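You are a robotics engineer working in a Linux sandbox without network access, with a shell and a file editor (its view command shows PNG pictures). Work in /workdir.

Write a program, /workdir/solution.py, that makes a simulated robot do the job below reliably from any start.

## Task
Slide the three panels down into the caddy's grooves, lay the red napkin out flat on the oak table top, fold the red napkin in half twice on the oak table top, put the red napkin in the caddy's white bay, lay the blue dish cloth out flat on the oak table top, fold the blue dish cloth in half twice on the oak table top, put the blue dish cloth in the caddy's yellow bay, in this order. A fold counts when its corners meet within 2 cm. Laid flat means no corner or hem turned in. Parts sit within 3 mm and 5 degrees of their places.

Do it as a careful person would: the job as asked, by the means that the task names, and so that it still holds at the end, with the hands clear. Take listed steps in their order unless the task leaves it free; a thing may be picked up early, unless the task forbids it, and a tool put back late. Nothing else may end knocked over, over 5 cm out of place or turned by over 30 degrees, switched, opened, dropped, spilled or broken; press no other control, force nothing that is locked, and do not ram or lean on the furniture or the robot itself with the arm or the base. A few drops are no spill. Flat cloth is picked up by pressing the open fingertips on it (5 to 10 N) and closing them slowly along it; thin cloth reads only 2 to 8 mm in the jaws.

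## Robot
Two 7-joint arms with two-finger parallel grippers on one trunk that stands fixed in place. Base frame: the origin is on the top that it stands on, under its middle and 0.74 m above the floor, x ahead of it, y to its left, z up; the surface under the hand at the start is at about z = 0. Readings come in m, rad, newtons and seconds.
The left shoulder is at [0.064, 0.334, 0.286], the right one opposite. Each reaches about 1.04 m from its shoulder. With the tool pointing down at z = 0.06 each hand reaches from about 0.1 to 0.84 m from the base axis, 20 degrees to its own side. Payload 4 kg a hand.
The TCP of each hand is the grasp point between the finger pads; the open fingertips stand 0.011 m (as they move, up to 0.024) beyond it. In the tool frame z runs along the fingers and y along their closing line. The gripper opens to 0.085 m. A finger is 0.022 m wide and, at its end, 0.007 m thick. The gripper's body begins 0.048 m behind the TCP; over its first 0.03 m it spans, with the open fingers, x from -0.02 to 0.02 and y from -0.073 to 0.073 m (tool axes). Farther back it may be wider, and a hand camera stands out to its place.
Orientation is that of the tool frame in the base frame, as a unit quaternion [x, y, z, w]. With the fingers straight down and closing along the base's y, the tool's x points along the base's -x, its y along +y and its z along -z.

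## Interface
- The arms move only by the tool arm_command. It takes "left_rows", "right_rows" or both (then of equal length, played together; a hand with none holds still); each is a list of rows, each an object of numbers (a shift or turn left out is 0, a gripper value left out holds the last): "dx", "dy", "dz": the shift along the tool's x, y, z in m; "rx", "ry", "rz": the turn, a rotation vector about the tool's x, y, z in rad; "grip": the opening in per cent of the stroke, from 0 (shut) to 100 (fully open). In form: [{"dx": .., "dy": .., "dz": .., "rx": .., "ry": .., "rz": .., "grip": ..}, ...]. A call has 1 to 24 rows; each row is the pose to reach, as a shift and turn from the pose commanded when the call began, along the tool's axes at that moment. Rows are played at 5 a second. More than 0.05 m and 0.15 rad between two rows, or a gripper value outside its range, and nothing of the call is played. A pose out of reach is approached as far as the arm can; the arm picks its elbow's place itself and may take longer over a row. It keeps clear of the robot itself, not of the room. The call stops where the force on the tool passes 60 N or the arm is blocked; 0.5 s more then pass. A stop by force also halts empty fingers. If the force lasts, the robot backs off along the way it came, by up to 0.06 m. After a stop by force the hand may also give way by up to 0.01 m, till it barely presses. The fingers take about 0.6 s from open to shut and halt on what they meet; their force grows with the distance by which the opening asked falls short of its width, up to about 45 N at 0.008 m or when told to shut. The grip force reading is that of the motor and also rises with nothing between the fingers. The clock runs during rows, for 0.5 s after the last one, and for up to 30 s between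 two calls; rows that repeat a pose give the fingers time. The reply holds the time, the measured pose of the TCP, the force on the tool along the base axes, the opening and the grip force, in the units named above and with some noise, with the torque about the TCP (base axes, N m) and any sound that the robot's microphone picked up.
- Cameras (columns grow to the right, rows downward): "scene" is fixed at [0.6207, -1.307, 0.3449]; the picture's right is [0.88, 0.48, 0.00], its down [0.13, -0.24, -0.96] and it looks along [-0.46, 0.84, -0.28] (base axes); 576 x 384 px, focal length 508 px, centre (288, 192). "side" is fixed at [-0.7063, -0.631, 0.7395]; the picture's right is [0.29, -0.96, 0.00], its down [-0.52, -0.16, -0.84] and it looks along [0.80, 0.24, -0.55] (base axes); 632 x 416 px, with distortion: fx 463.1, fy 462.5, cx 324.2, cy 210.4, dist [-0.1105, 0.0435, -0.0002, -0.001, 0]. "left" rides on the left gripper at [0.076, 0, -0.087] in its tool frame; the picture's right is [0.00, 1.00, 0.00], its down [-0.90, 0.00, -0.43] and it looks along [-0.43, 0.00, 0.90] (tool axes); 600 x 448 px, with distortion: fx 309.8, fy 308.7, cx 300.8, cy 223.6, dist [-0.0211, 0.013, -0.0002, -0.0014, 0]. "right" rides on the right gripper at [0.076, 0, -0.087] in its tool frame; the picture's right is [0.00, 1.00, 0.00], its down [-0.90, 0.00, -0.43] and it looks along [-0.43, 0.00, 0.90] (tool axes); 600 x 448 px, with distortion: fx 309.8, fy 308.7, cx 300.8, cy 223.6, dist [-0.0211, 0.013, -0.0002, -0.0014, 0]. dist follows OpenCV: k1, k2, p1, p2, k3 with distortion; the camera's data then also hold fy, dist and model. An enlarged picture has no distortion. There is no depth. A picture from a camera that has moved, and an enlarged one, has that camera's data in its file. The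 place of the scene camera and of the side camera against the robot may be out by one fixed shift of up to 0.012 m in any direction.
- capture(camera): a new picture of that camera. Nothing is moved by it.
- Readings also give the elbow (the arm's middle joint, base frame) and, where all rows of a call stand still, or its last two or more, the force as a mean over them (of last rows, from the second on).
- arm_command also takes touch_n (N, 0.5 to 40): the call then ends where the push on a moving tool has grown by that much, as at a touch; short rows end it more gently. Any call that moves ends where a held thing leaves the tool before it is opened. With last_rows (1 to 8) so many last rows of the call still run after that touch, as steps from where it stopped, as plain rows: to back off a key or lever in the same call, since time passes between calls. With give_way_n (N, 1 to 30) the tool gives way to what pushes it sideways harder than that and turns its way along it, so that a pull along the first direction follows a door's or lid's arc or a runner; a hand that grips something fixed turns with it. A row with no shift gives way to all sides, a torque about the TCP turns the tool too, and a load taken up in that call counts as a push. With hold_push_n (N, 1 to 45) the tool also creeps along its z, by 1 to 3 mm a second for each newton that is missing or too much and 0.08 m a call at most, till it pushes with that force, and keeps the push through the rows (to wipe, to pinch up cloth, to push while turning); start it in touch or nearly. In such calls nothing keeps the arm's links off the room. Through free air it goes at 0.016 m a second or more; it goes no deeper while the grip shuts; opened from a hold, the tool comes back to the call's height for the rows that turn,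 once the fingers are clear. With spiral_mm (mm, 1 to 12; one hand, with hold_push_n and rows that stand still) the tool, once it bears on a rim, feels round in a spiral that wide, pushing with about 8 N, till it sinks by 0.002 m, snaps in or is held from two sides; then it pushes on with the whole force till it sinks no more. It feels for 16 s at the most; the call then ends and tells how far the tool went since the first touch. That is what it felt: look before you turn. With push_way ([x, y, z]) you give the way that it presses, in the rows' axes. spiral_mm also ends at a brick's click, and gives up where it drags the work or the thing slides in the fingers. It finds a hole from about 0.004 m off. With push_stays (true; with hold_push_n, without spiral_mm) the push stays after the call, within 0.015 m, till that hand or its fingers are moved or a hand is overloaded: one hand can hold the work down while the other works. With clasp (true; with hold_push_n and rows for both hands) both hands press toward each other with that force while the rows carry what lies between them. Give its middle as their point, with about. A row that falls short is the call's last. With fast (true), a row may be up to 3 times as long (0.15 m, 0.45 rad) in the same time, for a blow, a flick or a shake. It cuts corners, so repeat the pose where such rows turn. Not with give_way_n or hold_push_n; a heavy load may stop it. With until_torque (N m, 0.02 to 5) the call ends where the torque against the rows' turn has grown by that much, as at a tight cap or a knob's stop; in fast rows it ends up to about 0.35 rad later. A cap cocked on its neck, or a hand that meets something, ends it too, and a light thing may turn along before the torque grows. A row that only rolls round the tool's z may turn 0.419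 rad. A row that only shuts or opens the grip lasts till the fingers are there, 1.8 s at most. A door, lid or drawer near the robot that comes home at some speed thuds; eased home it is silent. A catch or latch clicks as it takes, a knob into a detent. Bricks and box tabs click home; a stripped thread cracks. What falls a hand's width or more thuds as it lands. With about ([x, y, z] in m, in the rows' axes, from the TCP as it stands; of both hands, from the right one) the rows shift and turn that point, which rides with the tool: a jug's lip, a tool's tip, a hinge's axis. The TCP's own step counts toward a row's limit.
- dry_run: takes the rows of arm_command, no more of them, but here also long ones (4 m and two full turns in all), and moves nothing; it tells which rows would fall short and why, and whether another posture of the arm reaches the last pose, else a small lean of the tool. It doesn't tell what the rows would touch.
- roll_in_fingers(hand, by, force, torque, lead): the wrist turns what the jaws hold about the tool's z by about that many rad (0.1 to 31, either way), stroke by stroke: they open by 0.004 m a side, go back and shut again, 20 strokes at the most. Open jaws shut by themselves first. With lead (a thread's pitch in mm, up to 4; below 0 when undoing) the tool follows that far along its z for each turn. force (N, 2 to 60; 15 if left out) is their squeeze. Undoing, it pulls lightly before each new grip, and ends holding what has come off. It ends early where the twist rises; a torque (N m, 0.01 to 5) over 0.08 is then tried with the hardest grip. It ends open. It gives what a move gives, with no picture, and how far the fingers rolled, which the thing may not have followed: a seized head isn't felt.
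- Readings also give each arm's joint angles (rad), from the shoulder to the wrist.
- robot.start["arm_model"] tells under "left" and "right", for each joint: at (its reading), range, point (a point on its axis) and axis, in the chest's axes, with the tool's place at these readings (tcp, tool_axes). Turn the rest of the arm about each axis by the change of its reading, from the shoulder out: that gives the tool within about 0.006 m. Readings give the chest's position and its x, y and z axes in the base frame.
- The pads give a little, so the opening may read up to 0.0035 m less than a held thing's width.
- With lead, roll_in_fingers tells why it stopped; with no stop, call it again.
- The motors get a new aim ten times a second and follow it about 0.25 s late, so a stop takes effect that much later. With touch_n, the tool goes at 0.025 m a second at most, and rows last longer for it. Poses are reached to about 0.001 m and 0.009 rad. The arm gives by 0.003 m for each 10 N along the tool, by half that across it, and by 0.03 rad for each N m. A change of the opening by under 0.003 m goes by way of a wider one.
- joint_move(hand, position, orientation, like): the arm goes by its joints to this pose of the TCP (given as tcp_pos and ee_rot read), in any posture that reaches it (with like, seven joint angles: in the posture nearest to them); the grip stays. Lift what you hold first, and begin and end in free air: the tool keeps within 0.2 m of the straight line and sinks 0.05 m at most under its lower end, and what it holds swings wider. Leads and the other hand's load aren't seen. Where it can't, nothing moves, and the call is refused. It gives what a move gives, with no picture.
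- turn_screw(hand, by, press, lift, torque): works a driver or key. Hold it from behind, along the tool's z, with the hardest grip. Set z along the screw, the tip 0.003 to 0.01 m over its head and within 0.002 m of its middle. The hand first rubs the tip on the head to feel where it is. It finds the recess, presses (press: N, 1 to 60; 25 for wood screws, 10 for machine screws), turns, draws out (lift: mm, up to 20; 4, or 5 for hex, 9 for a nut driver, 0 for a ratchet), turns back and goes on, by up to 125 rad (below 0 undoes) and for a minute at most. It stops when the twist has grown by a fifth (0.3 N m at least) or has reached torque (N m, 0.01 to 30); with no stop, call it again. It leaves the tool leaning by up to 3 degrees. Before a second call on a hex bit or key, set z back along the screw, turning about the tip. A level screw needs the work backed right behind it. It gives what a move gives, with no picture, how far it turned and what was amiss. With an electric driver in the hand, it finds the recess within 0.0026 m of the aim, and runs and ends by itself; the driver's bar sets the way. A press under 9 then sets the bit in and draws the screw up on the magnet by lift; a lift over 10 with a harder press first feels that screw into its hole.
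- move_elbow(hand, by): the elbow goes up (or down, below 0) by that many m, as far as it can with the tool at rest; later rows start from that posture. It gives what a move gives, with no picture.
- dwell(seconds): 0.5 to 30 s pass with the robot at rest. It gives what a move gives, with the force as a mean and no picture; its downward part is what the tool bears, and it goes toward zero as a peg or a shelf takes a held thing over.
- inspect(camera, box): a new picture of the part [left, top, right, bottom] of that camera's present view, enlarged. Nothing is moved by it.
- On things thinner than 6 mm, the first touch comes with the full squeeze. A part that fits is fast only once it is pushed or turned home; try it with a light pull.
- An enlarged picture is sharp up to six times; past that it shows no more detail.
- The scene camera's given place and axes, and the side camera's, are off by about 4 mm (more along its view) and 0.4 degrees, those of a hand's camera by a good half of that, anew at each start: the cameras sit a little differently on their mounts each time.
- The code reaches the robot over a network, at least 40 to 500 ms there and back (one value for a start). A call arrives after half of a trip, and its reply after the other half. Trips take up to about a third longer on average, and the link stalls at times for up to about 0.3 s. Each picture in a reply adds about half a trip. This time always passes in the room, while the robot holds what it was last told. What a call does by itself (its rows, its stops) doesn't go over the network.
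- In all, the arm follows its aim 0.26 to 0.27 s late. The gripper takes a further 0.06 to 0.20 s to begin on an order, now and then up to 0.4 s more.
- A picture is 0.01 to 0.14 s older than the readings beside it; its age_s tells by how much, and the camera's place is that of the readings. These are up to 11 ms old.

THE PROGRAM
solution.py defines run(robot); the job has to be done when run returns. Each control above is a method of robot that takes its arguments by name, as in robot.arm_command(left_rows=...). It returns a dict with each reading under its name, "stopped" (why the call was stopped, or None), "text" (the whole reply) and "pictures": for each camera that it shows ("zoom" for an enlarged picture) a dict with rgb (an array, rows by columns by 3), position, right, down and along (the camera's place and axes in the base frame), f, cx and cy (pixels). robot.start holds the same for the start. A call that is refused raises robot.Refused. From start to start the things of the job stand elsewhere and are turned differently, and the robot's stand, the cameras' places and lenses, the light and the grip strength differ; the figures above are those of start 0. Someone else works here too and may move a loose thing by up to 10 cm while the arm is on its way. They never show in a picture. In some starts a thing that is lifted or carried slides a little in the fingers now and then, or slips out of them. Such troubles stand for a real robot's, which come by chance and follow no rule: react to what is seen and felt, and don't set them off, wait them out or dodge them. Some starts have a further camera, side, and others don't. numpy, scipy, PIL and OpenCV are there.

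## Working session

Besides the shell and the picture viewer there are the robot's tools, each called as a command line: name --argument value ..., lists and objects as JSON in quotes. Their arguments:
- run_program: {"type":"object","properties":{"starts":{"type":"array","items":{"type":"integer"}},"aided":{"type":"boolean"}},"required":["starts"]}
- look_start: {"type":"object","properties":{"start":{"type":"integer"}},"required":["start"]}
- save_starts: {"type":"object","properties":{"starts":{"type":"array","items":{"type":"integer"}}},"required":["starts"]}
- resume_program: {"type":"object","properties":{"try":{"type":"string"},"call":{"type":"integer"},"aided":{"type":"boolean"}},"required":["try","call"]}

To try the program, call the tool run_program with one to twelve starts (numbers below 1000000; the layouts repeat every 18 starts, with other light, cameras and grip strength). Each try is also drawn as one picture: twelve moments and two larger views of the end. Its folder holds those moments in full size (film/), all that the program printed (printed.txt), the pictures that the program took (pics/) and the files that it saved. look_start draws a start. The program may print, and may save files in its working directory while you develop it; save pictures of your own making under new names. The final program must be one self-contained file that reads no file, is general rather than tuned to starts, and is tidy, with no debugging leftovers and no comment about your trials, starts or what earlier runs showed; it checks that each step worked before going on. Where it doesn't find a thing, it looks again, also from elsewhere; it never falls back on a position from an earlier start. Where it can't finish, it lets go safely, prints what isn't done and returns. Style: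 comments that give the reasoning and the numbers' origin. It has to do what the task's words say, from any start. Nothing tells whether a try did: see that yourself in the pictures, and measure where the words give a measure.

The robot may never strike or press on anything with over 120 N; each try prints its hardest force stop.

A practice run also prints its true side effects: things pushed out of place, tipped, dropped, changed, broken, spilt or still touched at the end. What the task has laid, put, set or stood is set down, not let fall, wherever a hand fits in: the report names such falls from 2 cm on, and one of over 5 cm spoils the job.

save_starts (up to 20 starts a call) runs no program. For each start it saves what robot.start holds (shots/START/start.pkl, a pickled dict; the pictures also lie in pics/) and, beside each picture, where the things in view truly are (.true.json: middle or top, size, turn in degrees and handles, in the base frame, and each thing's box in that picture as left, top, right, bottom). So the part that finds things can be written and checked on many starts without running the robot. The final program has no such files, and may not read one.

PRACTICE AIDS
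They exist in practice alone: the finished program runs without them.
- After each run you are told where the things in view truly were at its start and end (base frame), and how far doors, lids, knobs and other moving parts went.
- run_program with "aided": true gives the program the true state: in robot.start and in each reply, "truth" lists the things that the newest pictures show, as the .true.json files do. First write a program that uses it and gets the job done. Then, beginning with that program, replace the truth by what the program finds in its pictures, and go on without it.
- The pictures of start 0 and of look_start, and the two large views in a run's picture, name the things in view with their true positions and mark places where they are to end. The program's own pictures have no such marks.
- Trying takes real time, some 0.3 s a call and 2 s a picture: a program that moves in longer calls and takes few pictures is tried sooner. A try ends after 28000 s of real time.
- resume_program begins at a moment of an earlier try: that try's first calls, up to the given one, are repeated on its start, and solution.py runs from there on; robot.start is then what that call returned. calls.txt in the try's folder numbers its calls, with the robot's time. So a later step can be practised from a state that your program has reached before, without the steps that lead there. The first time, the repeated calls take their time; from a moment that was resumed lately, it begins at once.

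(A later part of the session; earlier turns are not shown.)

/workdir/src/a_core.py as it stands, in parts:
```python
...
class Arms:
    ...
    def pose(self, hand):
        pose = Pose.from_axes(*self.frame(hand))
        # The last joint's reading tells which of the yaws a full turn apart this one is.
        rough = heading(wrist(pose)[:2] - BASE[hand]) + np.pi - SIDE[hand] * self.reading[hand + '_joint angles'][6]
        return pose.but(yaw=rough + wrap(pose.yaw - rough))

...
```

run_program --starts '[0,2,3,4,6,7,8,9,10,11]' --aided true

```text
start 0: the program ran to its end; ended at 470 s after 231 calls; force stops 0; side effects: linen panel2 is still touched; picture: runs/017_start0/film.png
truly, at the start (base frame, m): linen caddy middle [0.188, -0.547, 0.02], turned -83.0 degrees; caddy panel middle [0.091, -0.759, 0.043], turned -19.0 degrees; caddy panel middle [0.076, -0.802, 0.043], turned -19.0 degrees; caddy panel middle [0.061, -0.846, 0.043], turned -19.0 degrees; red napkin middle [0.369, 0.272, 0.014]; oak table top top [0.33, -0.28, 0.0], turned 90.0 degrees; caddy's white bay top [0.091, -0.56, 0.008], turned -83.0 degrees; blue dish cloth middle [0.403, -0.829, 0.019]; caddy's yellow bay top [0.285, -0.535, 0.008], turned -83.0 degrees
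truly, at the end (base frame, m): linen caddy middle [0.186, -0.55, 0.02], turned -82.0 degrees; caddy panel middle [-0.008, -0.575, 0.041], turned -83.0 degrees; caddy panel middle [0.186, -0.55, 0.041], turned 97.0 degrees; caddy panel middle [0.453, -0.04, 0.149], turned 0.0 degrees; red napkin middle [0.369, 0.272, 0.014]; oak table top top [0.33, -0.28, 0.0], turned 90.0 degrees; caddy's white bay top [0.089, -0.563, 0.008], turned -82.0 degrees; blue dish cloth middle [0.403, -0.829, 0.019]; caddy's yellow bay top [0.283, -0.537, 0.008], turned -82.0 degrees
GIVEUP 2 of the panels are in their grooves
filled 2

start 2: the program ran to its end; ended at 642 s after 326 calls; force stops 0; side effects: none; picture: runs/017_start2/film.png
truly, at the start (base frame, m): linen caddy middle [0.203, -0.557, 0.02], turned -81.0 degrees; caddy panel middle [0.105, -0.768, 0.043], turned -2.0 degrees; caddy panel middle [0.104, -0.814, 0.043], turned -2.0 degrees; caddy panel middle [0.102, -0.86, 0.043], turned -2.0 degrees; red napkin middle [0.389, 0.311, 0.014]; oak table top top [0.33, -0.28, 0.0], turned 90.0 degrees; caddy's white bay top [0.106, -0.572, 0.008], turned -81.0 degrees; blue dish cloth middle [0.337, -0.821, 0.017]; caddy's yellow bay top [0.299, -0.543, 0.008], turned -81.0 degrees; slotted stand middle [0.104, -0.814, 0.012], turned -92.0 degrees
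truly, at the end (base frame, m): linen caddy middle [0.203, -0.56, 0.02], turned -81.0 degrees; caddy panel middle [0.011, -0.59, 0.041], turned 99.0 degrees; caddy panel middle [0.203, -0.559, 0.041], turned -81.0 degrees; caddy panel middle [0.421, -0.121, 0.005], turned 180.0 degrees; red napkin middle [0.389, 0.311, 0.014]; oak table top top [0.33, -0.28, 0.0], turned 90.0 degrees; caddy's white bay top [0.106, -0.575, 0.008], turned -81.0 degrees; blue dish cloth middle [0.337, -0.821, 0.017]; caddy's yellow bay top [0.299, -0.544, 0.008], turned -81.0 degrees
truly, parts that move: white praline box front wall turns from 90 (shut) to 0 (open) degrees: -0 at the start, -0 to -0 on the way, -0 at the end; white praline box wall top turns from 90 (shut) to 0 (open) degrees: -0 at the start, -0 to -0 on the way, -0 at the end; white praline box lid flap turns from 90 (shut) to 0 (open) degrees: 0 at the start, 0 to 0 on the way, 0 at the end; white praline box lid turns from 90 (shut) to 0 (open) degrees: 0 at the start, 0 to 0 on the way, 0 at the end; white praline box inner wall turns from 90 (shut) to 0 (open) degrees: 0 at the start, 0 to 0 on the way, 0 at the end
GIVEUP 2 of the panels are in their grooves
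filled 2

start 3: the program ran to its end; ended at 767 s after 368 calls; force stops 0; side effects: none; picture: runs/017_start3/film.png
truly, at the start (base frame, m): linen caddy middle [0.165, -0.546, 0.02], turned -90.0 degrees; caddy panel middle [0.071, -0.73, 0.043], turned 18.0 degrees; caddy panel middle [0.085, -0.774, 0.043], turned 18.0 degrees; caddy panel middle [0.099, -0.818, 0.043], turned 18.0 degrees; red napkin middle [0.329, 0.259, 0.014]; oak table top top [0.33, -0.23, 0.0], turned 90.0 degrees; caddy's white bay top [0.068, -0.547, 0.008], turned -90.0 degrees; blue dish cloth middle [0.364, -0.823, 0.017]; caddy's yellow bay top [0.263, -0.546, 0.008], turned -90.0 degrees
truly, at the end (base frame, m): linen caddy middle [0.165, -0.545, 0.02], turned -90.0 degrees; caddy panel middle [0.421, -0.119, 0.033], turned -180.0 degrees; caddy panel middle [0.085, -0.774, 0.043], turned 18.0 degrees; caddy panel middle [0.099, -0.817, 0.043], turned 18.0 degrees; red napkin middle [0.329, 0.259, 0.014]; oak table top top [0.33, -0.23, 0.0], turned 90.0 degrees; caddy's white bay top [0.068, -0.546, 0.008], turned -90.0 degrees; blue dish cloth middle [0.364, -0.823, 0.017]; caddy's yellow bay top [0.263, -0.545, 0.008], turned -90.0 degrees
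truly, parts that move: white praline box right side turns from 90 (shut) to 0 (open) degrees: 0 at the start, 0 to 0 on the way, 0 at the end
GIVEUP 0 of the panels are in their grooves
filled 0

start 4: the program ran to its end; ended at 663 s after 333 calls; force stops 0; side effects: none; picture: runs/017_start4/film.png
truly, at the start (base frame, m): linen caddy middle [0.175, -0.536, 0.02], turned -83.0 degrees; caddy panel middle [0.088, -0.745, 0.043], turned -21.0 degrees; caddy panel middle [0.071, -0.788, 0.043], turned -21.0 degrees; caddy panel middle [0.054, -0.831, 0.043], turned -21.0 degrees; red napkin middle [0.37, 0.282, 0.018]; oak table top top [0.33, -0.28, 0.0], turned 90.0 degrees; caddy's white bay top [0.078, -0.548, 0.008], turned -83.0 degrees; blue dish cloth middle [0.343, -0.813, 0.019]; caddy's yellow bay top [0.272, -0.523, 0.008], turned -83.0 degrees
truly, at the end (base frame, m): linen caddy middle [0.176, -0.554, 0.02], turned -86.0 degrees; caddy panel middle [-0.018, -0.566, 0.041], turned -86.0 degrees; caddy panel middle [0.176, -0.553, 0.041], turned 94.0 degrees; caddy panel middle [0.401, -0.12, 0.033], turned 0.0 degrees; red napkin middle [0.37, 0.282, 0.018]; oak table top top [0.33, -0.28, 0.0], turned 90.0 degrees; caddy's white bay top [0.079, -0.56, 0.008], turned -86.0 degrees; blue dish cloth middle [0.343, -0.813, 0.019]; caddy's yellow bay top [0.273, -0.547, 0.008], turned -86.0 degrees
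truly, parts that move: white praline box front wall turns from 90 (shut) to 0 (open) degrees: -0 at the start, -0 to -0 on the way, -0 at the end; white praline box wall top turns from 90 (shut) to 0 (open) degrees: -0 at the start, -0 to -0 on the way, -0 at the end; white praline box inner wall turns from 90 (shut) to 0 (open) degrees: 0 at the start, 0 to 0 on the way, 0 at the end; white praline box lid flap turns from 90 (shut) to 0 (open) degrees: 0 at the start, 0 to 0 on the way, 0 at the end
GIVEUP 2 of the panels are in their grooves
filled 2

start 6: the program ran to its end; ended at 543 s after 263 calls; force stops 0; side effects: none; picture: runs/017_start6/film.png
truly, at the start (base frame, m): linen caddy middle [0.198, -0.524, 0.02], turned -83.0 degrees; caddy panel middle [0.097, -0.75, 0.043], turned -6.0 degrees; caddy panel middle [0.092, -0.795, 0.043], turned -6.0 degrees; caddy panel middle [0.087, -0.841, 0.043], turned -6.0 degrees; red napkin middle [0.336, 0.238, 0.016]; oak table top top [0.33, -0.28, 0.0], turned 90.0 degrees; caddy's white bay top [0.102, -0.536, 0.008], turned -83.0 degrees; blue dish cloth middle [0.331, -0.828, 0.02]; caddy's yellow bay top [0.295, -0.512, 0.008], turned -83.0 degrees
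truly, at the end (base frame, m): linen caddy middle [0.509, -0.161, 0.02], turned 57.0 degrees; caddy panel middle [0.671, -0.268, 0.041], turned 57.0 degrees; caddy panel middle [0.509, -0.161, 0.041], turned 57.0 degrees; caddy panel middle [0.346, -0.054, 0.041], turned 57.0 degrees; red napkin middle [0.336, 0.238, 0.016]; oak table top top [0.33, -0.28, 0.0], turned 90.0 degrees; caddy's white bay top [0.59, -0.214, 0.008], turned 57.0 degrees; blue dish cloth middle [0.331, -0.828, 0.02]; caddy's yellow bay top [0.427, -0.107, 0.008], turned 57.0 degrees
truly, parts that move: white praline box front wall turns from 90 (shut) to 0 (open) degrees: -0 at the start, -0 to -0 on the way, -0 at the end; white praline box wall top turns from 90 (shut) to 0 (open) degrees: -0 at the start, -0 to -0 on the way, -0 at the end
GIVEUP the caddy is not to be seen
filled 2

start 7: the program ran to its end; ended at 584 s after 309 calls; force stops 0; side effects: none; picture: runs/017_start7/film.png
truly, at the start (base frame, m): linen caddy middle [0.2, -0.545, 0.02], turned -90.0 degrees; caddy panel middle [0.069, -0.743, 0.043], turned 7.0 degrees; caddy panel middle [0.075, -0.789, 0.043], turned 7.0 degrees; caddy panel middle [0.081, -0.834, 0.043], turned 7.0 degrees; red napkin middle [0.372, 0.271, 0.013]; oak table top top [0.33, -0.28, 0.0], turned 90.0 degrees; caddy's white bay top [0.103, -0.544, 0.008], turned -90.0 degrees; blue dish cloth middle [0.347, -0.847, 0.022]; caddy's yellow bay top [0.298, -0.545, 0.008], turned -90.0 degrees
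truly, at the end (base frame, m): linen caddy middle [0.202, -0.544, 0.02], turned -90.0 degrees; caddy panel middle [0.148, -0.304, 0.005], turned 83.0 degrees; caddy panel middle [0.075, -0.788, 0.043], turned 7.0 degrees; caddy panel middle [0.081, -0.834, 0.043], turned 7.0 degrees; red napkin middle [0.372, 0.271, 0.013]; oak table top top [0.33, -0.28, 0.0], turned 90.0 degrees; caddy's white bay top [0.104, -0.544, 0.008], turned -90.0 degrees; blue dish cloth middle [0.347, -0.847, 0.022]; caddy's yellow bay top [0.299, -0.545, 0.008], turned -90.0 degrees
GIVEUP 0 of the panels are in their grooves
filled 0

start 8: the program ran to its end; ended at 451 s after 230 calls; force stops 0; side effects: none; picture: runs/017_start8/film.png
truly, at the start (base frame, m): linen caddy middle [0.185, -0.554, 0.02], turned -88.0 degrees; caddy panel middle [0.076, -0.759, 0.043], turned 9.0 degrees; caddy panel middle [0.083, -0.804, 0.043], turned 9.0 degrees; caddy panel middle [0.091, -0.85, 0.043], turned 9.0 degrees; red napkin middle [0.335, 0.287, 0.014]; oak table top top [0.33, -0.28, 0.0], turned 90.0 degrees; caddy's white bay top [0.088, -0.558, 0.008], turned -88.0 degrees; blue dish cloth middle [0.362, -0.831, 0.015]; caddy's yellow bay top [0.283, -0.55, 0.008], turned -88.0 degrees
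truly, at the end (base frame, m): linen caddy middle [0.187, -0.556, 0.02], turned -88.0 degrees; caddy panel middle [-0.009, -0.564, 0.041], turned -88.0 degrees; caddy panel middle [0.186, -0.556, 0.041], turned -88.0 degrees; caddy panel middle [0.382, -0.548, 0.041], turned -88.0 degrees; red napkin middle [0.335, 0.287, 0.014]; oak table top top [0.33, -0.28, 0.0], turned 90.0 degrees; caddy's white bay top [0.089, -0.56, 0.008], turned -88.0 degrees; blue dish cloth middle [0.361, -0.831, 0.015]; caddy's yellow bay top [0.284, -0.552, 0.008], turned -88.0 degrees
truly, parts that move: white praline box front wall turns from 90 (shut) to 0 (open) degrees: -0 at the start, -0 to -0 on the way, -0 at the end; white praline box wall top turns from 90 (shut) to 0 (open) degrees: -0 at the start, -0 to -0 on the way, -0 at the end
filled 3

start 9: the program ran to its end; ended at 91 s after 55 calls; force stops 0; side effects: none; picture: runs/017_start9/film.png
truly, at the start (base frame, m): linen caddy middle [0.173, -0.564, 0.02], turned -86.0 degrees; caddy panel middle [0.054, -0.779, 0.043], turned 1.0 degrees; caddy panel middle [0.055, -0.825, 0.043], turned 1.0 degrees; caddy panel middle [0.056, -0.871, 0.043], turned 1.0 degrees; red napkin middle [0.415, 0.24, 0.015]; oak table top top [0.33, -0.28, 0.0], turned 90.0 degrees; caddy's white bay top [0.076, -0.571, 0.008], turned -86.0 degrees; blue dish cloth middle [0.315, -0.845, 0.018]; caddy's yellow bay top [0.271, -0.558, 0.008], turned -86.0 degrees
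truly, at the end (base frame, m): linen caddy middle [0.173, -0.564, 0.02], turned -86.0 degrees; caddy panel middle [-0.035, -0.552, 0.013], turned -43.0 degrees; caddy panel middle [0.055, -0.825, 0.043], turned 1.0 degrees; caddy panel middle [0.056, -0.871, 0.043], turned 1.0 degrees; red napkin middle [0.415, 0.24, 0.015]; oak table top top [0.33, -0.28, 0.0], turned 90.0 degrees; caddy's white bay top [0.076, -0.571, 0.008], turned -86.0 degrees; blue dish cloth middle [0.315, -0.845, 0.018]; caddy's yellow bay top [0.271, -0.558, 0.008], turned -86.0 degrees
GIVEUP 0 of the panels are in their grooves
filled 0

start 10: the program ran to its end; ended at 189 s after 112 calls; force stops 0; side effects: none; picture: runs/017_start10/film.png
truly, at the start (base frame, m): linen caddy middle [0.192, -0.543, 0.02], turned -89.0 degrees; caddy panel middle [0.09, -0.777, 0.043], turned -13.0 degrees; caddy panel middle [0.08, -0.822, 0.043], turned -13.0 degrees; caddy panel middle [0.069, -0.867, 0.043], turned -13.0 degrees; red napkin middle [0.359, 0.245, 0.013]; oak table top top [0.33, -0.28, 0.0], turned 90.0 degrees; caddy's white bay top [0.095, -0.545, 0.008], turned -89.0 degrees; blue dish cloth middle [0.346, -0.815, 0.021]; caddy's yellow bay top [0.29, -0.542, 0.008], turned -89.0 degrees
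truly, at the end (base frame, m): linen caddy middle [0.19, -0.543, 0.02], turned -89.0 degrees; caddy panel middle [-0.005, -0.542, 0.056], turned -89.0 degrees; caddy panel middle [0.08, -0.822, 0.043], turned -13.0 degrees; caddy panel middle [0.069, -0.867, 0.043], turned -13.0 degrees; red napkin middle [0.359, 0.245, 0.013]; oak table top top [0.33, -0.28, 0.0], turned 90.0 degrees; caddy's white bay top [0.092, -0.545, 0.008], turned -89.0 degrees; blue dish cloth middle [0.346, -0.815, 0.021]; caddy's yellow bay top [0.287, -0.542, 0.008], turned -89.0 degrees
GIVEUP 0 of the panels are in their grooves
filled 0

start 11: the program ran to its end; ended at 855 s after 368 calls; force stops 0; side effects: linen panel0 is still touched; picture: runs/017_start11/film.png
truly, at the start (base frame, m): linen caddy middle [0.185, -0.557, 0.02], turned -88.0 degrees; caddy panel middle [0.09, -0.786, 0.043], turned -17.0 degrees; caddy panel middle [0.076, -0.83, 0.043], turned -17.0 degrees; caddy panel middle [0.062, -0.874, 0.043], turned -17.0 degrees; red napkin middle [0.364, 0.289, 0.015]; oak table top top [0.33, -0.28, 0.0], turned 90.0 degrees; caddy's white bay top [0.087, -0.561, 0.008], turned -88.0 degrees; blue dish cloth middle [0.391, -0.848, 0.019]; caddy's yellow bay top [0.282, -0.554, 0.008], turned -88.0 degrees
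truly, at the end (base frame, m): linen caddy middle [0.185, -0.557, 0.02], turned -88.0 degrees; caddy panel middle [0.169, -0.38, 0.16], turned 128.0 degrees; caddy panel middle [0.075, -0.834, 0.043], turned -19.0 degrees; caddy panel middle [0.059, -0.877, 0.043], turned -19.0 degrees; red napkin middle [0.364, 0.289, 0.015]; oak table top top [0.33, -0.28, 0.0], turned 90.0 degrees; caddy's white bay top [0.087, -0.561, 0.008], turned -88.0 degrees; blue dish cloth middle [0.398, -0.861, 0.016]; caddy's yellow bay top [0.282, -0.554, 0.008], turned -88.0 degrees
truly, parts that move: white praline box front wall turns from 90 (shut) to 0 (open) degrees: -0 at the start, -0 to -0 on the way, -0 at the end; white praline box wall top turns from 90 (shut) to 0 (open) degrees: -0 at the start, -0 to -0 on the way, -0 at the end
GIVEUP 0 of the panels are in their grooves
filled 0
```

```bash
cd /workdir && cat > dev/pl.sh <<'EOF'
#!/bin/bash
# pl.sh run start [lines]: compact panel log
grep -v 'grip force\|slide \|drawn\|TRUE seat\|dropped' runs/$1_start$2/log.txt | sed 's/real=[0-9]*//; s/l \[0.3[78][0-9]*, 0.3[78][0-9]*, 0.[23][0-9]*\][^|]*|//; s/np.float64//g; s/np\.//g; s/; the commanded pose.*//; s/approached as far as the arm can//; s/(1 is at the shoulder)//; s/^#[0-9]* t=//' | cut -c1-190 | awk '/survey/{printf "%s; ",$0; next}{print}' | sed 's/survey //g' | head -${3:-40}
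EOF
chmod +x dev/pl.sh; for s in 0 2 3 6; do echo == $s; dev/pl.sh 017 $s 32; done
```

```text
== 0
27 [0.2, -0.8] 3 []; 60 seated? -1 0.7916666666666666
66 [0.068, -0.825] 2 []; 77 DROP f=0.44
88 [0.06, -0.846] 1 [97.5]; 99 FALLEN [0.104, -0.724, 0.038] normal [ 0.02 -0.13  0.99] up [-0.64 -0.76 -0.09] share 0.99 cost ((-1.1), 0.0, 0.065, False) true ([0.105, -0.723, 0.037], 95)
115 rescue grip   r [0.105, -0.724, 0.044] w0.0655 F[-0.4, 0.0, 0.2] j0.2
138 [0.06, -0.846] 1 []; 144 [0.42, -0.12] 1 [107.5]; 154 FALLEN [0.418, -0.121, 0.012] normal [-0.02 -0.13  0.99] up [-0.02  0.99  0.13] share 1.10 cost ((-1.07), 0.0, 0.065, False) true ([0.418, -0.121, 0.005], 90)
168 rescue grip   r [0.418, -0.121, 0.022] w0.0651 F[0.2, -0.3, 1.0] j-2.2
188 [0.061, -0.846] 1 []; 193 [0.42, -0.12] 1 [107.1]; 202 FALLEN [0.42, -0.121, 0.012] normal [-0.    0.22  0.98] up [ 0.    0.98 -0.22] share 1.11 cost ((-0.89), (0.0002), 0.065, False) true ([0.42, -0.121, 0.005], 90)
221 rescue grip   r [0.423, -0.118, 0.026] w0.0505 F[0.9, 1.4, 5.9] j-2.6
223 TROUBLE the grip missed the panel
223 UNTWIST right [-2.199, -0.684, -2.56, 1.847, -0.367, 0.775, 2.951]
242 [0.061, -0.846] 1 []; 247 [0.421, -0.113] 1 [107.2]; 256 FALLEN [0.421, -0.129, 0.013] normal [-0.06  0.19  0.98] up [ 0.01  0.98 -0.19] share 1.10 cost ((-1.05), 0.0, 0.065, False) true ([0.422, -0.129, 0.005], 90)
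276 [0.061, -0.846] 1 []; 283 [0.458, -0.1] 1 [107.6]; 293 FALLEN [0.456, -0.1, 0.008] normal [-0.03  0.08  1.  ] up [-0.22  0.97 -0.09] share 1.08 cost ((-1.73), 0.0, 0.065, True_) true ([0.457, -0.1, 0.005], 90)
306 rescue grip   r [0.49, -0.091, 0.022] w0.0652 F[-0.2, -0.3, 1.1] j-0.7
321 handed  l [0.367, -0.016, 0.164] w0.0096 F[0.6, 5.4, 0.6] j0.1 | r [0.421, -0.032, 0.15] w0.0652 F[-0.9, -5.2, -1.3] j-1.4
323 ["right hand out of reach, : row 1 (row 1: the arm can't take that pose from this posture; short by 0.0 m and 0.052 rad)"]
323 TROUBLE a hand fell short
326 ['stopped in row 2 (right hand): the held thing left the tool
336 UNTWIST right [-1.199, 0.412, -1.433, 1.745, 0.41, 1.351, -1.096]
351 [0.061, -0.846] 1 []; 359 [0.42, -0.034] 2 []; 406 seated? 0 0.7083333333333334
410 [0.061, -0.846] 1 []; 422 DROP f=1.12
433 [0.378, -0.525] 0 [49.2, 6.5]; 444 FALLEN [0.391, -0.523, 0.046] normal [ 0.05  0.   -1.  ] up [0.99 0.13 0.05] share 1.05 cost ((-1.9), 0.0, 0.065, True_) true ([0.392, -0.523, 0.044], 90)
458 rescue grip   r [0.388, -0.489, 0.035] w0.0647 F[-0.0, -0.3, -0.2] j-0.2
470 TROUBLE the arms would meet
470 TROUBLE the arms would meet
470 TROUBLE the arms would meet
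470 TROUBLE the arms would meet
470 TROUBLE the arms would meet
470 TROUBLE the arms would meet
470 TROUBLE the arms would meet
470 END 
== 2
27 [0.2, -0.8] 3 []; 38 DROP f=0.74
42 ['heard: thud']
48 [0.103, -0.835] 2 [9.2]; 56 FALLEN [0.04, -0.581, 0.014] normal [0.03 0.02 1.  ] up [ 0.69  0.72 -0.04] share 0.99 cost ((-1.73), 0.0, 0.065, True_) true ([0.04, -0.583, 0.013], 90)
69 rescue grip   r [0.066, -0.605, 0.027] w0.0652 F[0.4, 0.4, 0.9] j0.1
86 handed  l [0.37, -0.019, 0.164] w0.0092 F[-0.4, 5.5, 1.2] j0.4 | r [0.422, -0.034, 0.15] w0.0569 F[0.1, -5.4, -1.9] j-1.4
107 [0.102, -0.834] 2 []; 114 [0.42, -0.12] 3 []; 129 ['right hand out of reach, : row 12 (row 12: joint 4 at its end ; short by 0.044 m and 0.087 rad)']
129 TROUBLE a hand fell short
150 [0.103, -0.833] 2 []; 155 [0.193, -0.337] 2 [22.8]; 166 FALLEN [0.42, -0.118, 0.035] normal [0.   1.   0.02] up [-0.   -0.02  1.  ] share 1.03 cost ((-1.35), 0.0, 0.009, False) true ([0.42, -0.12, 0.033], 0)
184 rescue grip   r [0.42, -0.118, 0.048] w0.0090 F[-0.2, -0.4, 0.3] j-2.8
204 [0.103, -0.834] 2 []; 211 [0.42, -0.12] 3 []; 251 seated? -1 0.8125
255 [0.103, -0.833] 2 []; 288 seated? 0 0.7083333333333334
293 [0.102, -0.856] 1 []; 304 DROP f=0.83
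314 [0.348, -0.581] 0 [44.6, 10.7, 9.2]; 324 FALLEN [0.387, -0.56, 0.033] normal [-0.01 -0.22 -0.97] up [ 0.94  0.33 -0.08] share 1.01 cost ((-1.21), 0.0, 0.065, False) true ([0.387, -0.562, 0.033], 92)
338 ['right hand out of reach, : row 5 (row 5: joint 1, 7 at its end ; short by 0.006 m and 0.0 rad)']
338 TROUBLE a hand fell short
338 UNTWIST right [-3.065, -0.689, -2.328, 2.098, -0.635, 0.487, 3.056]
356 [0.388, -0.552] 0 [49.3, 11.1, 6.9]; 366 FALLEN [0.388, -0.561, 0.034] normal [ 0.01 -0.22 -0.97] up [ 0.94  0.33 -0.07] share 1.08 cost ((-1.21), 0.0, 0.065, False) true ([0.387, -0.562, 0.033], 92)
380 [0.358, -0.554] 0 [83.9, 5.4]; 389 FALLEN [0.359, -0.556, 0.032] normal [ 0.09 -0.18 -0.98] up [0.9  0.43 0.  ] share 1.07 cost ((-1.22), 0.0, 0.065, False) true ([0.359, -0.557, 0.031], 90)
402 rescue grip   r [0.359, -0.556, 0.028] w0.0645 F[0.5, -0.8, 0.7] j0.2
417 [0.42, -0.12] 0 [106.6]; 426 FALLEN [0.421, -0.119, 0.013] normal [-0.01  0.25  0.97] up [-0.    0.97 -0.25] share 1.09 cost ((-0.86), (0.0003), 0.065, False) true ([0.421, -0.121, 0.005], 90)
446 rescue grip   r [0.421, -0.12, 0.018] w0.0654 F[0.1, 0.3, 0.8] j-0.7
466 [0.42, -0.12] 0 [106.5]; 475 FALLEN [0.421, -0.122, 0.009] normal [-0.   -0.13  0.99] up [-0.   -0.99 -0.13] share 1.09 cost ((-1.01), 0.0, 0.065, False) true ([0.421, -0.123, 0.005], 90)
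489 rescue grip   r [0.422, -0.122, 0.021] w0.0650 F[-0.3, -0.1, 0.1] j-0.1
503 [0.42, -0.12] 0 [106.3]; 513 FALLEN [0.42, -0.119, 0.009] normal [ 0.    0.13 -0.99] up [ 0.   -0.99 -0.13] share 1.09 cost ((-1.02), (0.0002), 0.065, False) true ([0.42, -0.121, 0.005], 90)
525 rescue grip   r [0.421, -0.12, 0.021] w0.0654 F[0.0, -0.2, -0.4] j-0.1
538 [0.42, -0.12] 0 [106.2]; 548 FALLEN [0.419, -0.119, 0.008] normal [ 0.    0.11 -0.99] up [ 0.   -0.99 -0.11] share 1.08 cost ((-1.02), 0.0, 0.065, False) true ([0.418, -0.121, 0.005], 90)
565 ['stopped in row 5 (right hand): the held thing left the tool
566 rescue grip   r [0.42, -0.121, 0.026] w0.0505 F[-1.7, 1.4, 8.3] j-0.4
568 TROUBLE the grip missed the panel
584 [0.419, -0.127] 0 [106.5]; 593 FALLEN [0.419, -0.109, 0.008] normal [-0.   0.1 -1. ] up [ 0.01 -1.   -0.1 ] share 1.08 cost ((-1.72), (0.0), 0.065, True_) true ([0.42, -0.111, 0.005], 90)
611 [0.457, -0.079] 0 [106.2]; 619 FALLEN [0.456, -0.081, 0.008] normal [-0.    0.11 -0.99] up [ 0.03 -0.99 -0.11] share 1.09 cost ((-1.02), 0.0, 0.065, False) true ([0.456, -0.083, 0.005], 90)
632 rescue grip   r [0.456, -0.079, 0.018] w0.0646 F[-0.8, -0.1, 1.7] j-0.5
== 3
26 [0.2, -0.8] 3 []; 39 DROP f=0.37
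50 [0.091, -0.795] 2 [110.2]; 63 FALLEN [0.05, -0.712, 0.027] normal [-0.09  0.25  0.96] up [-0.19 -0.95  0.23] share 0.99 cost ((-1.04), 0.0, 0.065, False) true ([0.051, -0.713, 0.026], 75)
78 rescue grip   r [0.047, -0.711, 0.038] w0.0654 F[-0.4, 0.3, 1.0] j0.0
101 [0.091, -0.795] 2 []; 107 [0.42, -0.12] 2 [107.5]; 116 FALLEN [0.416, -0.122, 0.014] normal [ 0.   -0.29 -0.96] up [-0.    0.96 -0.29] share 1.09 cost ((-0.8), (0.0004), 0.065, False) true ([0.416, -0.123, 0.005], 90)
129 rescue grip   r [0.417, -0.122, 0.029] w0.0509 F[0.7, -0.3, 7.8] j-2.1
132 TROUBLE the grip missed the panel
132 UNTWIST right [-1.977, -0.833, -2.056, 1.929, -0.916, 0.972, 0.37]
146 [0.091, -0.795] 2 []; 151 [0.416, -0.121] 2 [108.0]; 161 FALLEN [0.378, -0.181, 0.009] normal [-0.01 -0.11  0.99] up [-0.02  0.99  0.11] share 1.09 cost ((-1.07), 0.0, 0.065, False) true ([0.378, -0.181, 0.005], 90)
180 [0.091, -0.795] 2 []; 187 [0.419, -0.15] 2 [107.6]; 195 FALLEN [0.414, -0.151, 0.008] normal [ 0.02  0.08 -1.  ] up [0.19 0.98 0.08] share 1.08 cost ((-1.73), 0.0, 0.065, True_) true ([0.416, -0.152, 0.005], 90)
208 rescue grip   r [0.382, -0.144, 0.022] w0.0653 F[-0.0, -0.0, -0.3] j-0.3
224 handed  l [0.473, -0.02, 0.16] w0.0094 F[0.4, 5.7, 1.2] j0.0 | r [0.42, -0.035, 0.15] w0.0653 F[-0.5, -5.5, -1.7] j-1.3
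247 [0.091, -0.795] 2 []; 252 [0.42, -0.12] 3 []; 266 ['right hand out of reach, : row 11 (row 11: joint 4 at its end ; short by 0.027 m and 0.07 rad)']
266 TROUBLE a hand fell short
276 UNTWIST right [-1.927, -0.862, -1.937, 1.888, -0.929, 1.089, 0.375]
292 [0.091, -0.795] 2 []; 297 [0.19, -0.299] 2 [25.6]; 305 FALLEN [0.421, -0.118, 0.037] normal [-0.   -1.   -0.01] up [-0.04 -0.01  1.  ] share 1.09 cost ((-1.35), 0.0, 0.009, False) true ([0.423, -0.119, 0.033], 0)
317 rescue grip   r [0.42, -0.119, 0.059] w0.0087 F[-0.2, -0.1, 0.2] j-2.1
332 [0.091, -0.795] 2 []; 337 [0.42, -0.12] 3 []; 351 ['right hand out of reach, : row 11 (row 11: joint 4 at its end ; short by 0.031 m and 0.087 rad)']
351 TROUBLE a hand fell short
363 UNTWIST right [-1.894, -0.965, -1.806, 1.88, -1.025, 1.213, 0.449]
377 [0.091, -0.795] 2 []; 381 [0.186, -0.339] 2 [12.6]; 393 FALLEN [0.423, -0.117, 0.033] normal [-0.01 -1.   -0.04] up [-0.01  0.04 -1.  ] share 1.04 cost ((-1.35), 0.0, 0.009, False) true ([0.422, -0.119, 0.033], 0)
412 rescue grip   r [0.423, -0.117, 0.046] w0.0091 F[0.1, -0.2, 0.2] j-1.0
416 ['heard: thud', 'stopped in row 13 (right hand): the held thing left the tool
416 TROUBLE stopped in row 13 (right hand): the held thing left the tool
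429 [0.091, -0.795] 2 []; 434 [0.423, -0.119] 2 [108.4]; 443 FALLEN [0.396, -0.157, 0.008] normal [-0.06 -0.04  1.  ] up [-0.61 -0.79 -0.07] share 1.04 cost ((-1.73), 0.0, 0.065, True_) true ([0.398, -0.158, 0.005], 90)
460 rescue grip   r [0.368, -0.137, 0.02] w0.0652 F[0.0, -0.2, 0.3] j-1.1
478 handed  l [0.369, -0.02, 0.162] w0.0092 F[0.1, 4.1, 0.5] j-0.0 | r [0.421, -0.034, 0.15] w0.0652 F[0.1, -4.3, -1.1] j-1.4
498 [0.091, -0.795] 2 []; 504 [0.42, -0.12] 3 []; 517 ['right hand out of reach, : row 12 (row 12: joint 4 at its end ; short by 0.044 m and 0.105 rad)']
517 TROUBLE a hand fell short
528 UNTWIST right [-1.911, -0.913, -1.871, 1.888, -0.983, 1.145, 0.424]
543 [0.091, -0.795] 2 []; 547 [0.186, -0.316] 2 [41.8]; 557 FALLEN [0.425, -0.119, 0.035] normal [-0.   -1.   -0.02] up [ 0.02 -0.02  1.  ] share 1.04 cost ((-1.35), 0.0, 0.009, False) true ([0.423, -0.12, 0.033], 0)
569 rescue grip   r [0.425, -0.119, 0.049] w0.0089 F[-0.0, 0.1, 2.1] j-0.5
584 [0.091, -0.795] 2 []; 590 [0.42, -0.12] 3 []; 603 ['right hand out of reach, : row 11 (row 11: joint 4 at its end ; short by 0.043 m and 0.105 rad)']
== 6
28 [0.2, -0.8] 3 []; 66 seated? -1 0.7916666666666666
71 [0.091, -0.821] 2 []; 84 DROP f=0.27
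86 ['heard: thud, thud']
96 [0.088, -0.843] 1 [110.6]; 108 FALLEN [0.098, -0.689, 0.006] normal [ 0.   -0.05  1.  ] up [-0.04  1.    0.05] share 0.98 cost ((8.65), (0.0346), 0.065, True_) true ([0.097, -0.688, 0.005], 90)
133 [0.088, -0.845] 1 [108.9]; 143 FALLEN [0.275, -0.71, 0.005] normal [-0.    0.02  1.  ] up [-0.01  1.   -0.02] share 0.99 cost ((-1.73), 0.0, 0.065, True_) true ([0.274, -0.708, 0.005], 90)
159 rescue grip   r [0.24, -0.712, 0.018] w0.0659 F[0.4, 0.6, -0.2] j0.3
180 handed  l [0.471, -0.021, 0.165] w0.0092 F[-0.1, 3.1, 0.6] j0.2 | r [0.417, -0.033, 0.152] w0.0650 F[0.0, -3.2, -1.0] j-1.2
202 [0.088, -0.845] 1 []; 209 [0.42, -0.12] 2 []; 225 ['right hand out of reach, : row 16 (row 16: joint 1 at its end ; short by 0.015 m and 0.0 rad)']
225 TROUBLE a hand fell short
238 UNTWIST right [-1.878, -1.005, -1.751, 1.885, -1.059, 1.257, 0.489]
254 [0.087, -0.846] 1 []; 259 [0.203, -0.524] 1 []; 265 [0.42, -0.12] 2 []; 314 seated? 0 0.7083333333333334
320 [0.088, -0.846] 1 []; 332 DROP f=1.11
345 [0.394, -0.502] 0 []; 350 [0.42, -0.12] 0 []; 355 [0.17, -0.66] 0 [21.5]; 367 FALLEN [0.394, -0.508, 0.041] normal [ 0.99  0.13 -0.04] up [ 0.04 -0.02  1.  ] share 0.96 cost ((-1.35), 0.0, 0.009, False) true ([0.393, -0.502, 0.041], 0)
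385 rescue grip   r [0.396, -0.508, 0.054] w0.0086 F[-0.8, -0.1, 0.2] j0.2
390 ['stopped in row 13 (right hand): the arm was blocked
390 TROUBLE stopped in row 13 (right hand): the arm was blocked
395 TROUBLE a hand fell short
428 [0.192, -0.47] 0 [18.5]; 442 FALLEN [0.46, -0.38, 0.041] normal [ 0.93  0.38 -0.05] up [0.05 0.01 1.  ] share 0.99 cost ((-1.35), 0.0, 0.009, False) true ([0.459, -0.376, 0.041], 0)
457 rescue grip   r [0.461, -0.38, 0.056] w0.0088 F[2.4, 0.8, 0.2] j0.1
474 [0.42, -0.12] 0 [128.3, 21.5, 9.1]; 486 FALLEN [0.315, -0.208, 0.038] normal [-0.97  0.01  0.23] up [-0.22  0.13 -0.97] share 0.01 cost ((-1.32), 0.0, 0.009, False) true ([0.415, -0.12, 0.041], 0)
501 rescue grip   r [0.318, -0.207, 0.054] w0.0101 F[-0.6, 0.3, 0.6] j0.1
507 ['stopped in row 17 (right hand): the held thing left the tool
507 TROUBLE stopped in row 17 (right hand): the held thing left the tool
543 END 
```

```bash
cd /workdir && for s in 10 9; do echo == $s; dev/pl.sh 017 $s 12; done; for s in 7 11; do echo == $s; dev/pl.sh 017 $s 16; done; grep -h 'slide' runs/017_start*/log.txt | awk '{print $4}' | sort | uniq -c; grep -h 'TROUBLE' runs/017_start*/log.txt | cut -d' ' -f3- | cut -c1-60| sort | uniq -c
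```

```text
== 10
27 [0.2, -0.8] 3 []; 72 TROUBLE the panel does not enter
77 ["right hand out of reach, : row 5 (row 5: the arm would meet the robot's body; short by 0.008 m and 0.017 rad)"]
77 TROUBLE a hand fell short
96 [0.073, -0.845] 2 []; 101 [0.113, -0.441] 2 []; 105 [0.42, -0.12] 3 []; 121 ['the right upper arm leant on something, up to 8 N']
138 seated? -1 0.16666666666666666
142 [0.073, -0.845] 2 []; 146 [-0.007, -0.546] 2 []; 148 [0.17, -0.66] 2 [18.1, 0.1]; 172 ['right hand out of reach, : row 16 (row 16: joint 1, 7 at its end ; short by 0.001 m and 0.105 rad)']
172 FALLEN [-0.012, -0.541, 0.05] normal [-0.95 -0.06  0.3 ] up [-0.31  0.24 -0.92] share 1.19 cost ((-1.27), 0.0, 0.009, False) true ([-0.005, -0.542, 0.056], 10)
178 ['right hand out of reach, : row 1 (row 1: joint 1, 7 at its end ; short by 0.019 m and 0.122 rad)']
178 TROUBLE a hand fell short
179 ['right hand out of reach, : row 1 (row 1: joint 1, 7 at its end ; short by 0.019 m and 0.122 rad)']
179 TROUBLE a hand fell short
180 ['right hand out of reach, : row 1 (row 1: joint 1, 7 at its end ; short by 0.018 m and 0.122 rad)']
== 9
25 [0.2, -0.8] 3 []; 37 DROP f=0.99
41 ['heard: thud']
48 [0.055, -0.849] 2 []; 52 [-0.02, -0.581] 2 [51.6, 29.9]; 73 FALLEN [-0.036, -0.554, 0.013] normal [-0.01 -0.02  1.  ] up [-0.68 -0.73 -0.02] share 0.98 cost ((-1.73), 0.0, 0.065, True_) true ([-0.035, -0.552, 0.013], 90)
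78 ['right hand out of reach, : row 1 (row 1: joint 1, 7 at its end ; short by 0.009 m and 0.122 rad)']
78 TROUBLE a hand fell short
79 ['right hand out of reach, : row 1 (row 1: joint 1, 7 at its end ; short by 0.021 m and 0.122 rad)']
79 TROUBLE a hand fell short
80 ['right hand out of reach, : row 1 (row 1: joint 1, 7 at its end ; short by 0.02 m and 0.122 rad)']
80 TROUBLE a hand fell short
81 ['right hand out of reach, : row 1 (row 1: joint 1, 7 at its end ; short by 0.021 m and 0.122 rad)']
81 TROUBLE a hand fell short
82 ['right hand out of reach, : row 1 (row 1: joint 1, 7 at its end ; short by 0.02 m and 0.122 rad)']
== 7
27 [0.2, -0.8] 3 []; 38 DROP f=0.63
50 [0.078, -0.81] 2 [2.5]; 53 [0.031, -0.616] 2 [44.5, 38.2]; 63 FALLEN [0.01, -0.543, 0.014] normal [ 0.01  0.03 -1.  ] up [0.66 0.75 0.02] share 0.99 cost ((-0.73), 0.0, 0.065, False) true ([0.01, -0.544, 0.013], 90)
75 rescue grip   r [0.014, -0.545, 0.029] w0.0648 F[-0.0, 0.1, 0.8] j0.5
80 ['stopped in row 12 (right hand): the held thing left the tool
95 [0.079, -0.81] 2 []; 102 [0.42, -0.12] 2 []; 107 [0.17, -0.66] 2 []; 111 [0.2, -0.8] 2 []; 115 [0.32, -0.5] 2 [82.3]; 122 ["right hand out of reach, : row 8 (row 8: the arm would meet the robot's body; short by 0.031 m and 0.035 rad)"]
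122 TROUBLE a hand fell short
129 [0.079, -0.809] 2 []; 134 [0.074, -0.315] 2 [108.6]; 150 FALLEN [0.148, -0.303, 0.007] normal [ 0.07 -0.01 -1.  ] up [ 0.99 -0.12  0.07] share 0.72 cost None true ([0.148, -0.304, 0.005], 90)
157 ["right hand out of reach, : row 7 (row 7: the arm would meet the robot's body; short by 0.007 m and 0.052 rad)"]
157 TROUBLE a hand fell short
165 [0.078, -0.81] 2 []; 170 [0.125, -0.258] 2 [108.5]; 185 FALLEN [0.148, -0.302, 0.007] normal [ 0.08 -0.01 -1.  ] up [ 0.99 -0.12  0.08] share 0.74 cost None true ([0.148, -0.304, 0.005], 90)
192 ["right hand out of reach, : row 7 (row 7: the arm would meet the robot's body; short by 0.008 m and 0.052 rad)"]
192 TROUBLE a hand fell short
201 [0.079, -0.81] 2 []; 206 [0.123, -0.256] 2 [108.5]; 220 FALLEN [0.148, -0.302, 0.007] normal [ 0.08 -0.01 -1.  ] up [ 0.99 -0.11  0.08] share 0.74 cost None true ([0.148, -0.304, 0.005], 90)
227 ["right hand out of reach, : row 7 (row 7: the arm would meet the robot's body; short by 0.008 m and 0.052 rad)"]
227 TROUBLE a hand fell short
238 [0.078, -0.81] 2 []; 242 [0.12, -0.255] 2 [108.7]; 257 FALLEN [0.148, -0.302, 0.007] normal [ 0.07 -0.01 -1.  ] up [ 0.99 -0.12  0.08] share 0.74 cost None true ([0.148, -0.304, 0.005], 90)
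== 11
29 [0.2, -0.8] 3 []; 42 DROP f=0.32
54 [0.068, -0.851] 2 [109.4]; 67 FALLEN [0.059, -0.72, 0.006] normal [-0.    0.01 -1.  ] up [0.32 0.95 0.01] share 0.98 cost ((4.69), (0.0214), 0.065, True_) true ([0.06, -0.72, 0.005], 90)
91 [0.068, -0.852] 2 [106.9]; 102 FALLEN [0.259, -0.81, 0.005] normal [-0.01 -0.01 -1.  ] up [ 0.55  0.84 -0.01] share 0.96 cost ((-1.73), 0.0, 0.065, True_) true ([0.26, -0.81, 0.005], 90)
117 rescue grip   r [0.289, -0.829, 0.018] w0.0651 F[1.1, 0.9, 1.3] j0.2
136 handed  l [0.368, -0.017, 0.161] w0.0088 F[-0.2, 3.3, 0.6] j0.2 | r [0.421, -0.03, 0.15] w0.0651 F[0.2, -3.4, -1.3] j-1.2
160 [0.066, -0.855] 2 []; 168 [0.42, -0.12] 3 []; 184 ['right hand out of reach, : row 12 (row 12: joint 4 at its end ; short by 0.034 m and 0.07 rad)']
184 TROUBLE a hand fell short
196 UNTWIST right [-1.888, -0.932, -1.827, 1.901, -1.005, 1.171, 0.443]
211 [0.065, -0.855] 2 []; 217 [0.188, -0.332] 2 [27.6]; 232 FALLEN [0.419, -0.121, 0.035] normal [0.01 1.   0.02] up [ 0.01 -0.02  1.  ] share 1.04 cost ((-1.35), 0.0, 0.009, False) true ([0.42, -0.122, 0.033], 0)
250 rescue grip   r [0.419, -0.121, 0.049] w0.0088 F[-0.1, 0.0, 0.2] j-1.1
272 [0.066, -0.855] 2 []; 280 [0.42, -0.12] 3 []; 295 ['right hand out of reach, : row 11 (row 11: joint 4 at its end ; short by 0.017 m and 0.052 rad)']
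295 TROUBLE a hand fell short
308 UNTWIST right [-2.082, -0.7, -2.251, 1.895, -0.7, 0.89, 0.187]
326 [0.065, -0.855] 2 []; 332 [0.185, -0.357] 2 []; 337 [0.42, -0.12] 3 []; 354 ['right hand out of reach, : row 12 (row 12: joint 4 at its end ; short by 0.035 m and 0.087 rad)']
354 TROUBLE a hand fell short
378 [0.065, -0.855] 2 []; 383 [0.167, -0.38] 2 []; 388 [0.42, -0.12] 3 []; 406 ["right hand out of reach, : row 12 (row 12: the arm would meet the robot's body; short by 0.03 m and 0.07 rad)"]
     13 0
      9 1
      7 2
      2 3
      1 4
      1 5
      1 6
      1 7
      1 8
     67 TROUBLE a hand fell short
     14 TROUBLE dropped
      1 TROUBLE stopped in row 13 (right hand): the arm was blocked;
      1 TROUBLE stopped in row 13 (right hand): the held thing left 
      1 TROUBLE stopped in row 17 (right hand): the held thing left 
      7 TROUBLE the arms would meet
      7 TROUBLE the grip missed the panel
      1 TROUBLE the panel does not enter
```

```bash
cd /workdir && head -32 runs/017_start10/log.txt | cut -c1-200; grep -h 'slide\|drawn\|TRUE' runs/017_start{0,2,4,6,8}/log.txt | sed 's/^#[0-9]* t=[0-9]* //' | cut -c1-64 | awk '/TRUE/{print $2,$3,$4,$5,$6,$7,$8; next}{printf "%s; ",$0}' | sed 's/slide //g'
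```

```text
#13 t=27 survey [0.2, -0.8] 3 []
#24 t=45 slide 0 z 20.7 T -0.12
#27 t=51 slide 1 z 17.4 T -0.06
#29 t=54 slide 2 z 16.5 T -0.03
#31 t=56 slide 3 z 16.5 T -0.02
#33 t=58 slide 4 z 16.4 T -0.08
#36 t=64 slide 5 z 15.5 T -0.05
#38 t=67 slide 6 z 15.4 T 0.01
#40 t=69 slide 7 z 15.2 T 0.00
#42 t=72 slide 8 z 15.2 T 0.02
#42 t=72 TROUBLE the panel does not enter
#42 t=72 grip force 23.0 real=128 l [0.379, 0.38, 0.3] w0.0849 F[-0.0, -0.0, 0.2] j0.8 | r [-0.004, -0.544, 0.104] w0.0086 F[0.2, 0.3, 1.0] j0.6
#44 t=77 ["right hand out of reach, approached as far as the arm can: row 5 (row 5: the arm would meet the robot's body; short by 0.008 m and 0.017 rad)"]
#44 t=77 TROUBLE a hand fell short
#44 t=77 grip force 23.0 real=138 l [0.379, 0.38, 0.3] w0.0849 F[0.3, 1.1, 0.2] j0.8 | r [0.113, -0.441, 0.174] w0.0176 F[7.7, -19.8, 6.3] j-0.8
#54 t=96 survey [0.073, -0.845] 2 []
#57 t=101 survey [0.113, -0.441] 2 []
#60 t=105 survey [0.42, -0.12] 3 []
#67 t=121 ['the right upper arm leant on something, up to 8 N']
#71 t=126 slide 0 z -4.3 T -0.28
#75 t=133 TRUE seat along -0.6 across 0.0 dz -12.7 -89.0 10 [0.008, 0.105] ([0.19, -0.543], -89.0)
#79 t=138 seated? -1 0.16666666666666666
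#82 t=142 survey [0.073, -0.845] 2 []
#85 t=146 survey [-0.007, -0.546] 2 []
#88 t=148 survey [0.17, -0.66] 2 [18.1, 0.1]
#98 t=172 ['right hand out of reach, approached as far as the arm can: row 16 (row 16: joint 1, 7 at its end (1 is at the shoulder); short by 0.001 m and 0.105 rad)']
#99 t=172 FALLEN [-0.012, -0.541, 0.05] normal [-0.95 -0.06  0.3 ] up [-0.31  0.24 -0.92] share 1.19 cost (np.float64(-1.27), 0.0, 0.009, False) true ([-0.005, -0.542, 0.056], 10)
#100 t=178 ['right hand out of reach, approached as far as the arm can: row 1 (row 1: joint 1, 7 at its end (1 is at the shoulder); short by 0.019 m and 0.122 rad)']
#100 t=178 TROUBLE a hand fell short
#100 t=178 grip force 0.0 real=309 l [0.38, 0.38, 0.299] w0.0849 F[0.3, 1.2, -0.6] j0.8 | r [-0.019, -0.373, 0.349] w0.0268 F[0.3, 0.7, 1.1] j0.1
#101 t=179 ['right hand out of reach, approached as far as the arm can: row 1 (row 1: joint 1, 7 at its end (1 is at the shoulder); short by 0.019 m and 0.122 rad)']
#101 t=179 TROUBLE a hand fell short
0 z -9.0 T 0.10;   drawn 4.6; seat along -0.1 across 0.0 dz -11.7
0 z -8.4 T 0.30;   drawn 2.2; 1 z -8.6 T 0.06;   drawn 3.6; 2 z -16.1 T -0.06; seat along 0.2 across 0.4 dz -12.2
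0 z -6.0 T 0.35;   drawn 10.9; 1 z -14.7 T -0.04; seat along 1.9 across 0.2 dz -13.3
0 z -8.9 T 0.21;   drawn 5.8; seat along -1.2 across -0.5 dz -12.7
0 z -9.6 T 0.25;   drawn 0.2; 1 z -11.3 T 0.18;   drawn 6.0; 2 z -15.2 T 0.02; seat along -0.8 across -0.4 dz -12.3
0 z -7.9 T 0.14;   drawn 3.4; 1 z -10.5 T 0.13;   drawn 2.7; 2 z -15.1 T -0.06; seat along -1.3 across 0.1 dz -12.7
0 z -11.4 T 0.01;   drawn 7.6; seat along 3.8 across 0.1 dz -11.7
0 z -1.7 T -0.18; 1 z -11.5 T -0.07;   drawn 7.3; 2 z -18.6 T 0.01; seat along 3.2 across -0.2 dz -12.6
0 z -5.5 T -0.02; 1 z -11.3 T 0.15;   drawn 1.3; 2 z -11.4 T 0.06;   drawn 3.4; 3 z -14.6 T 0.04; seat along -0.2 across 0.5 dz -10.9
0 z -4.8 T -0.05; 1 z -8.3 T 0.22;   drawn 5.3; 2 z -16.0 T 0.03; seat along 0.2 across 0.1 dz -12.1
0 z -8.9 T 0.26;   drawn 5.8; 1 z -12.2 T 0.09; seat along 0.5 across -0.1 dz -12.4
```

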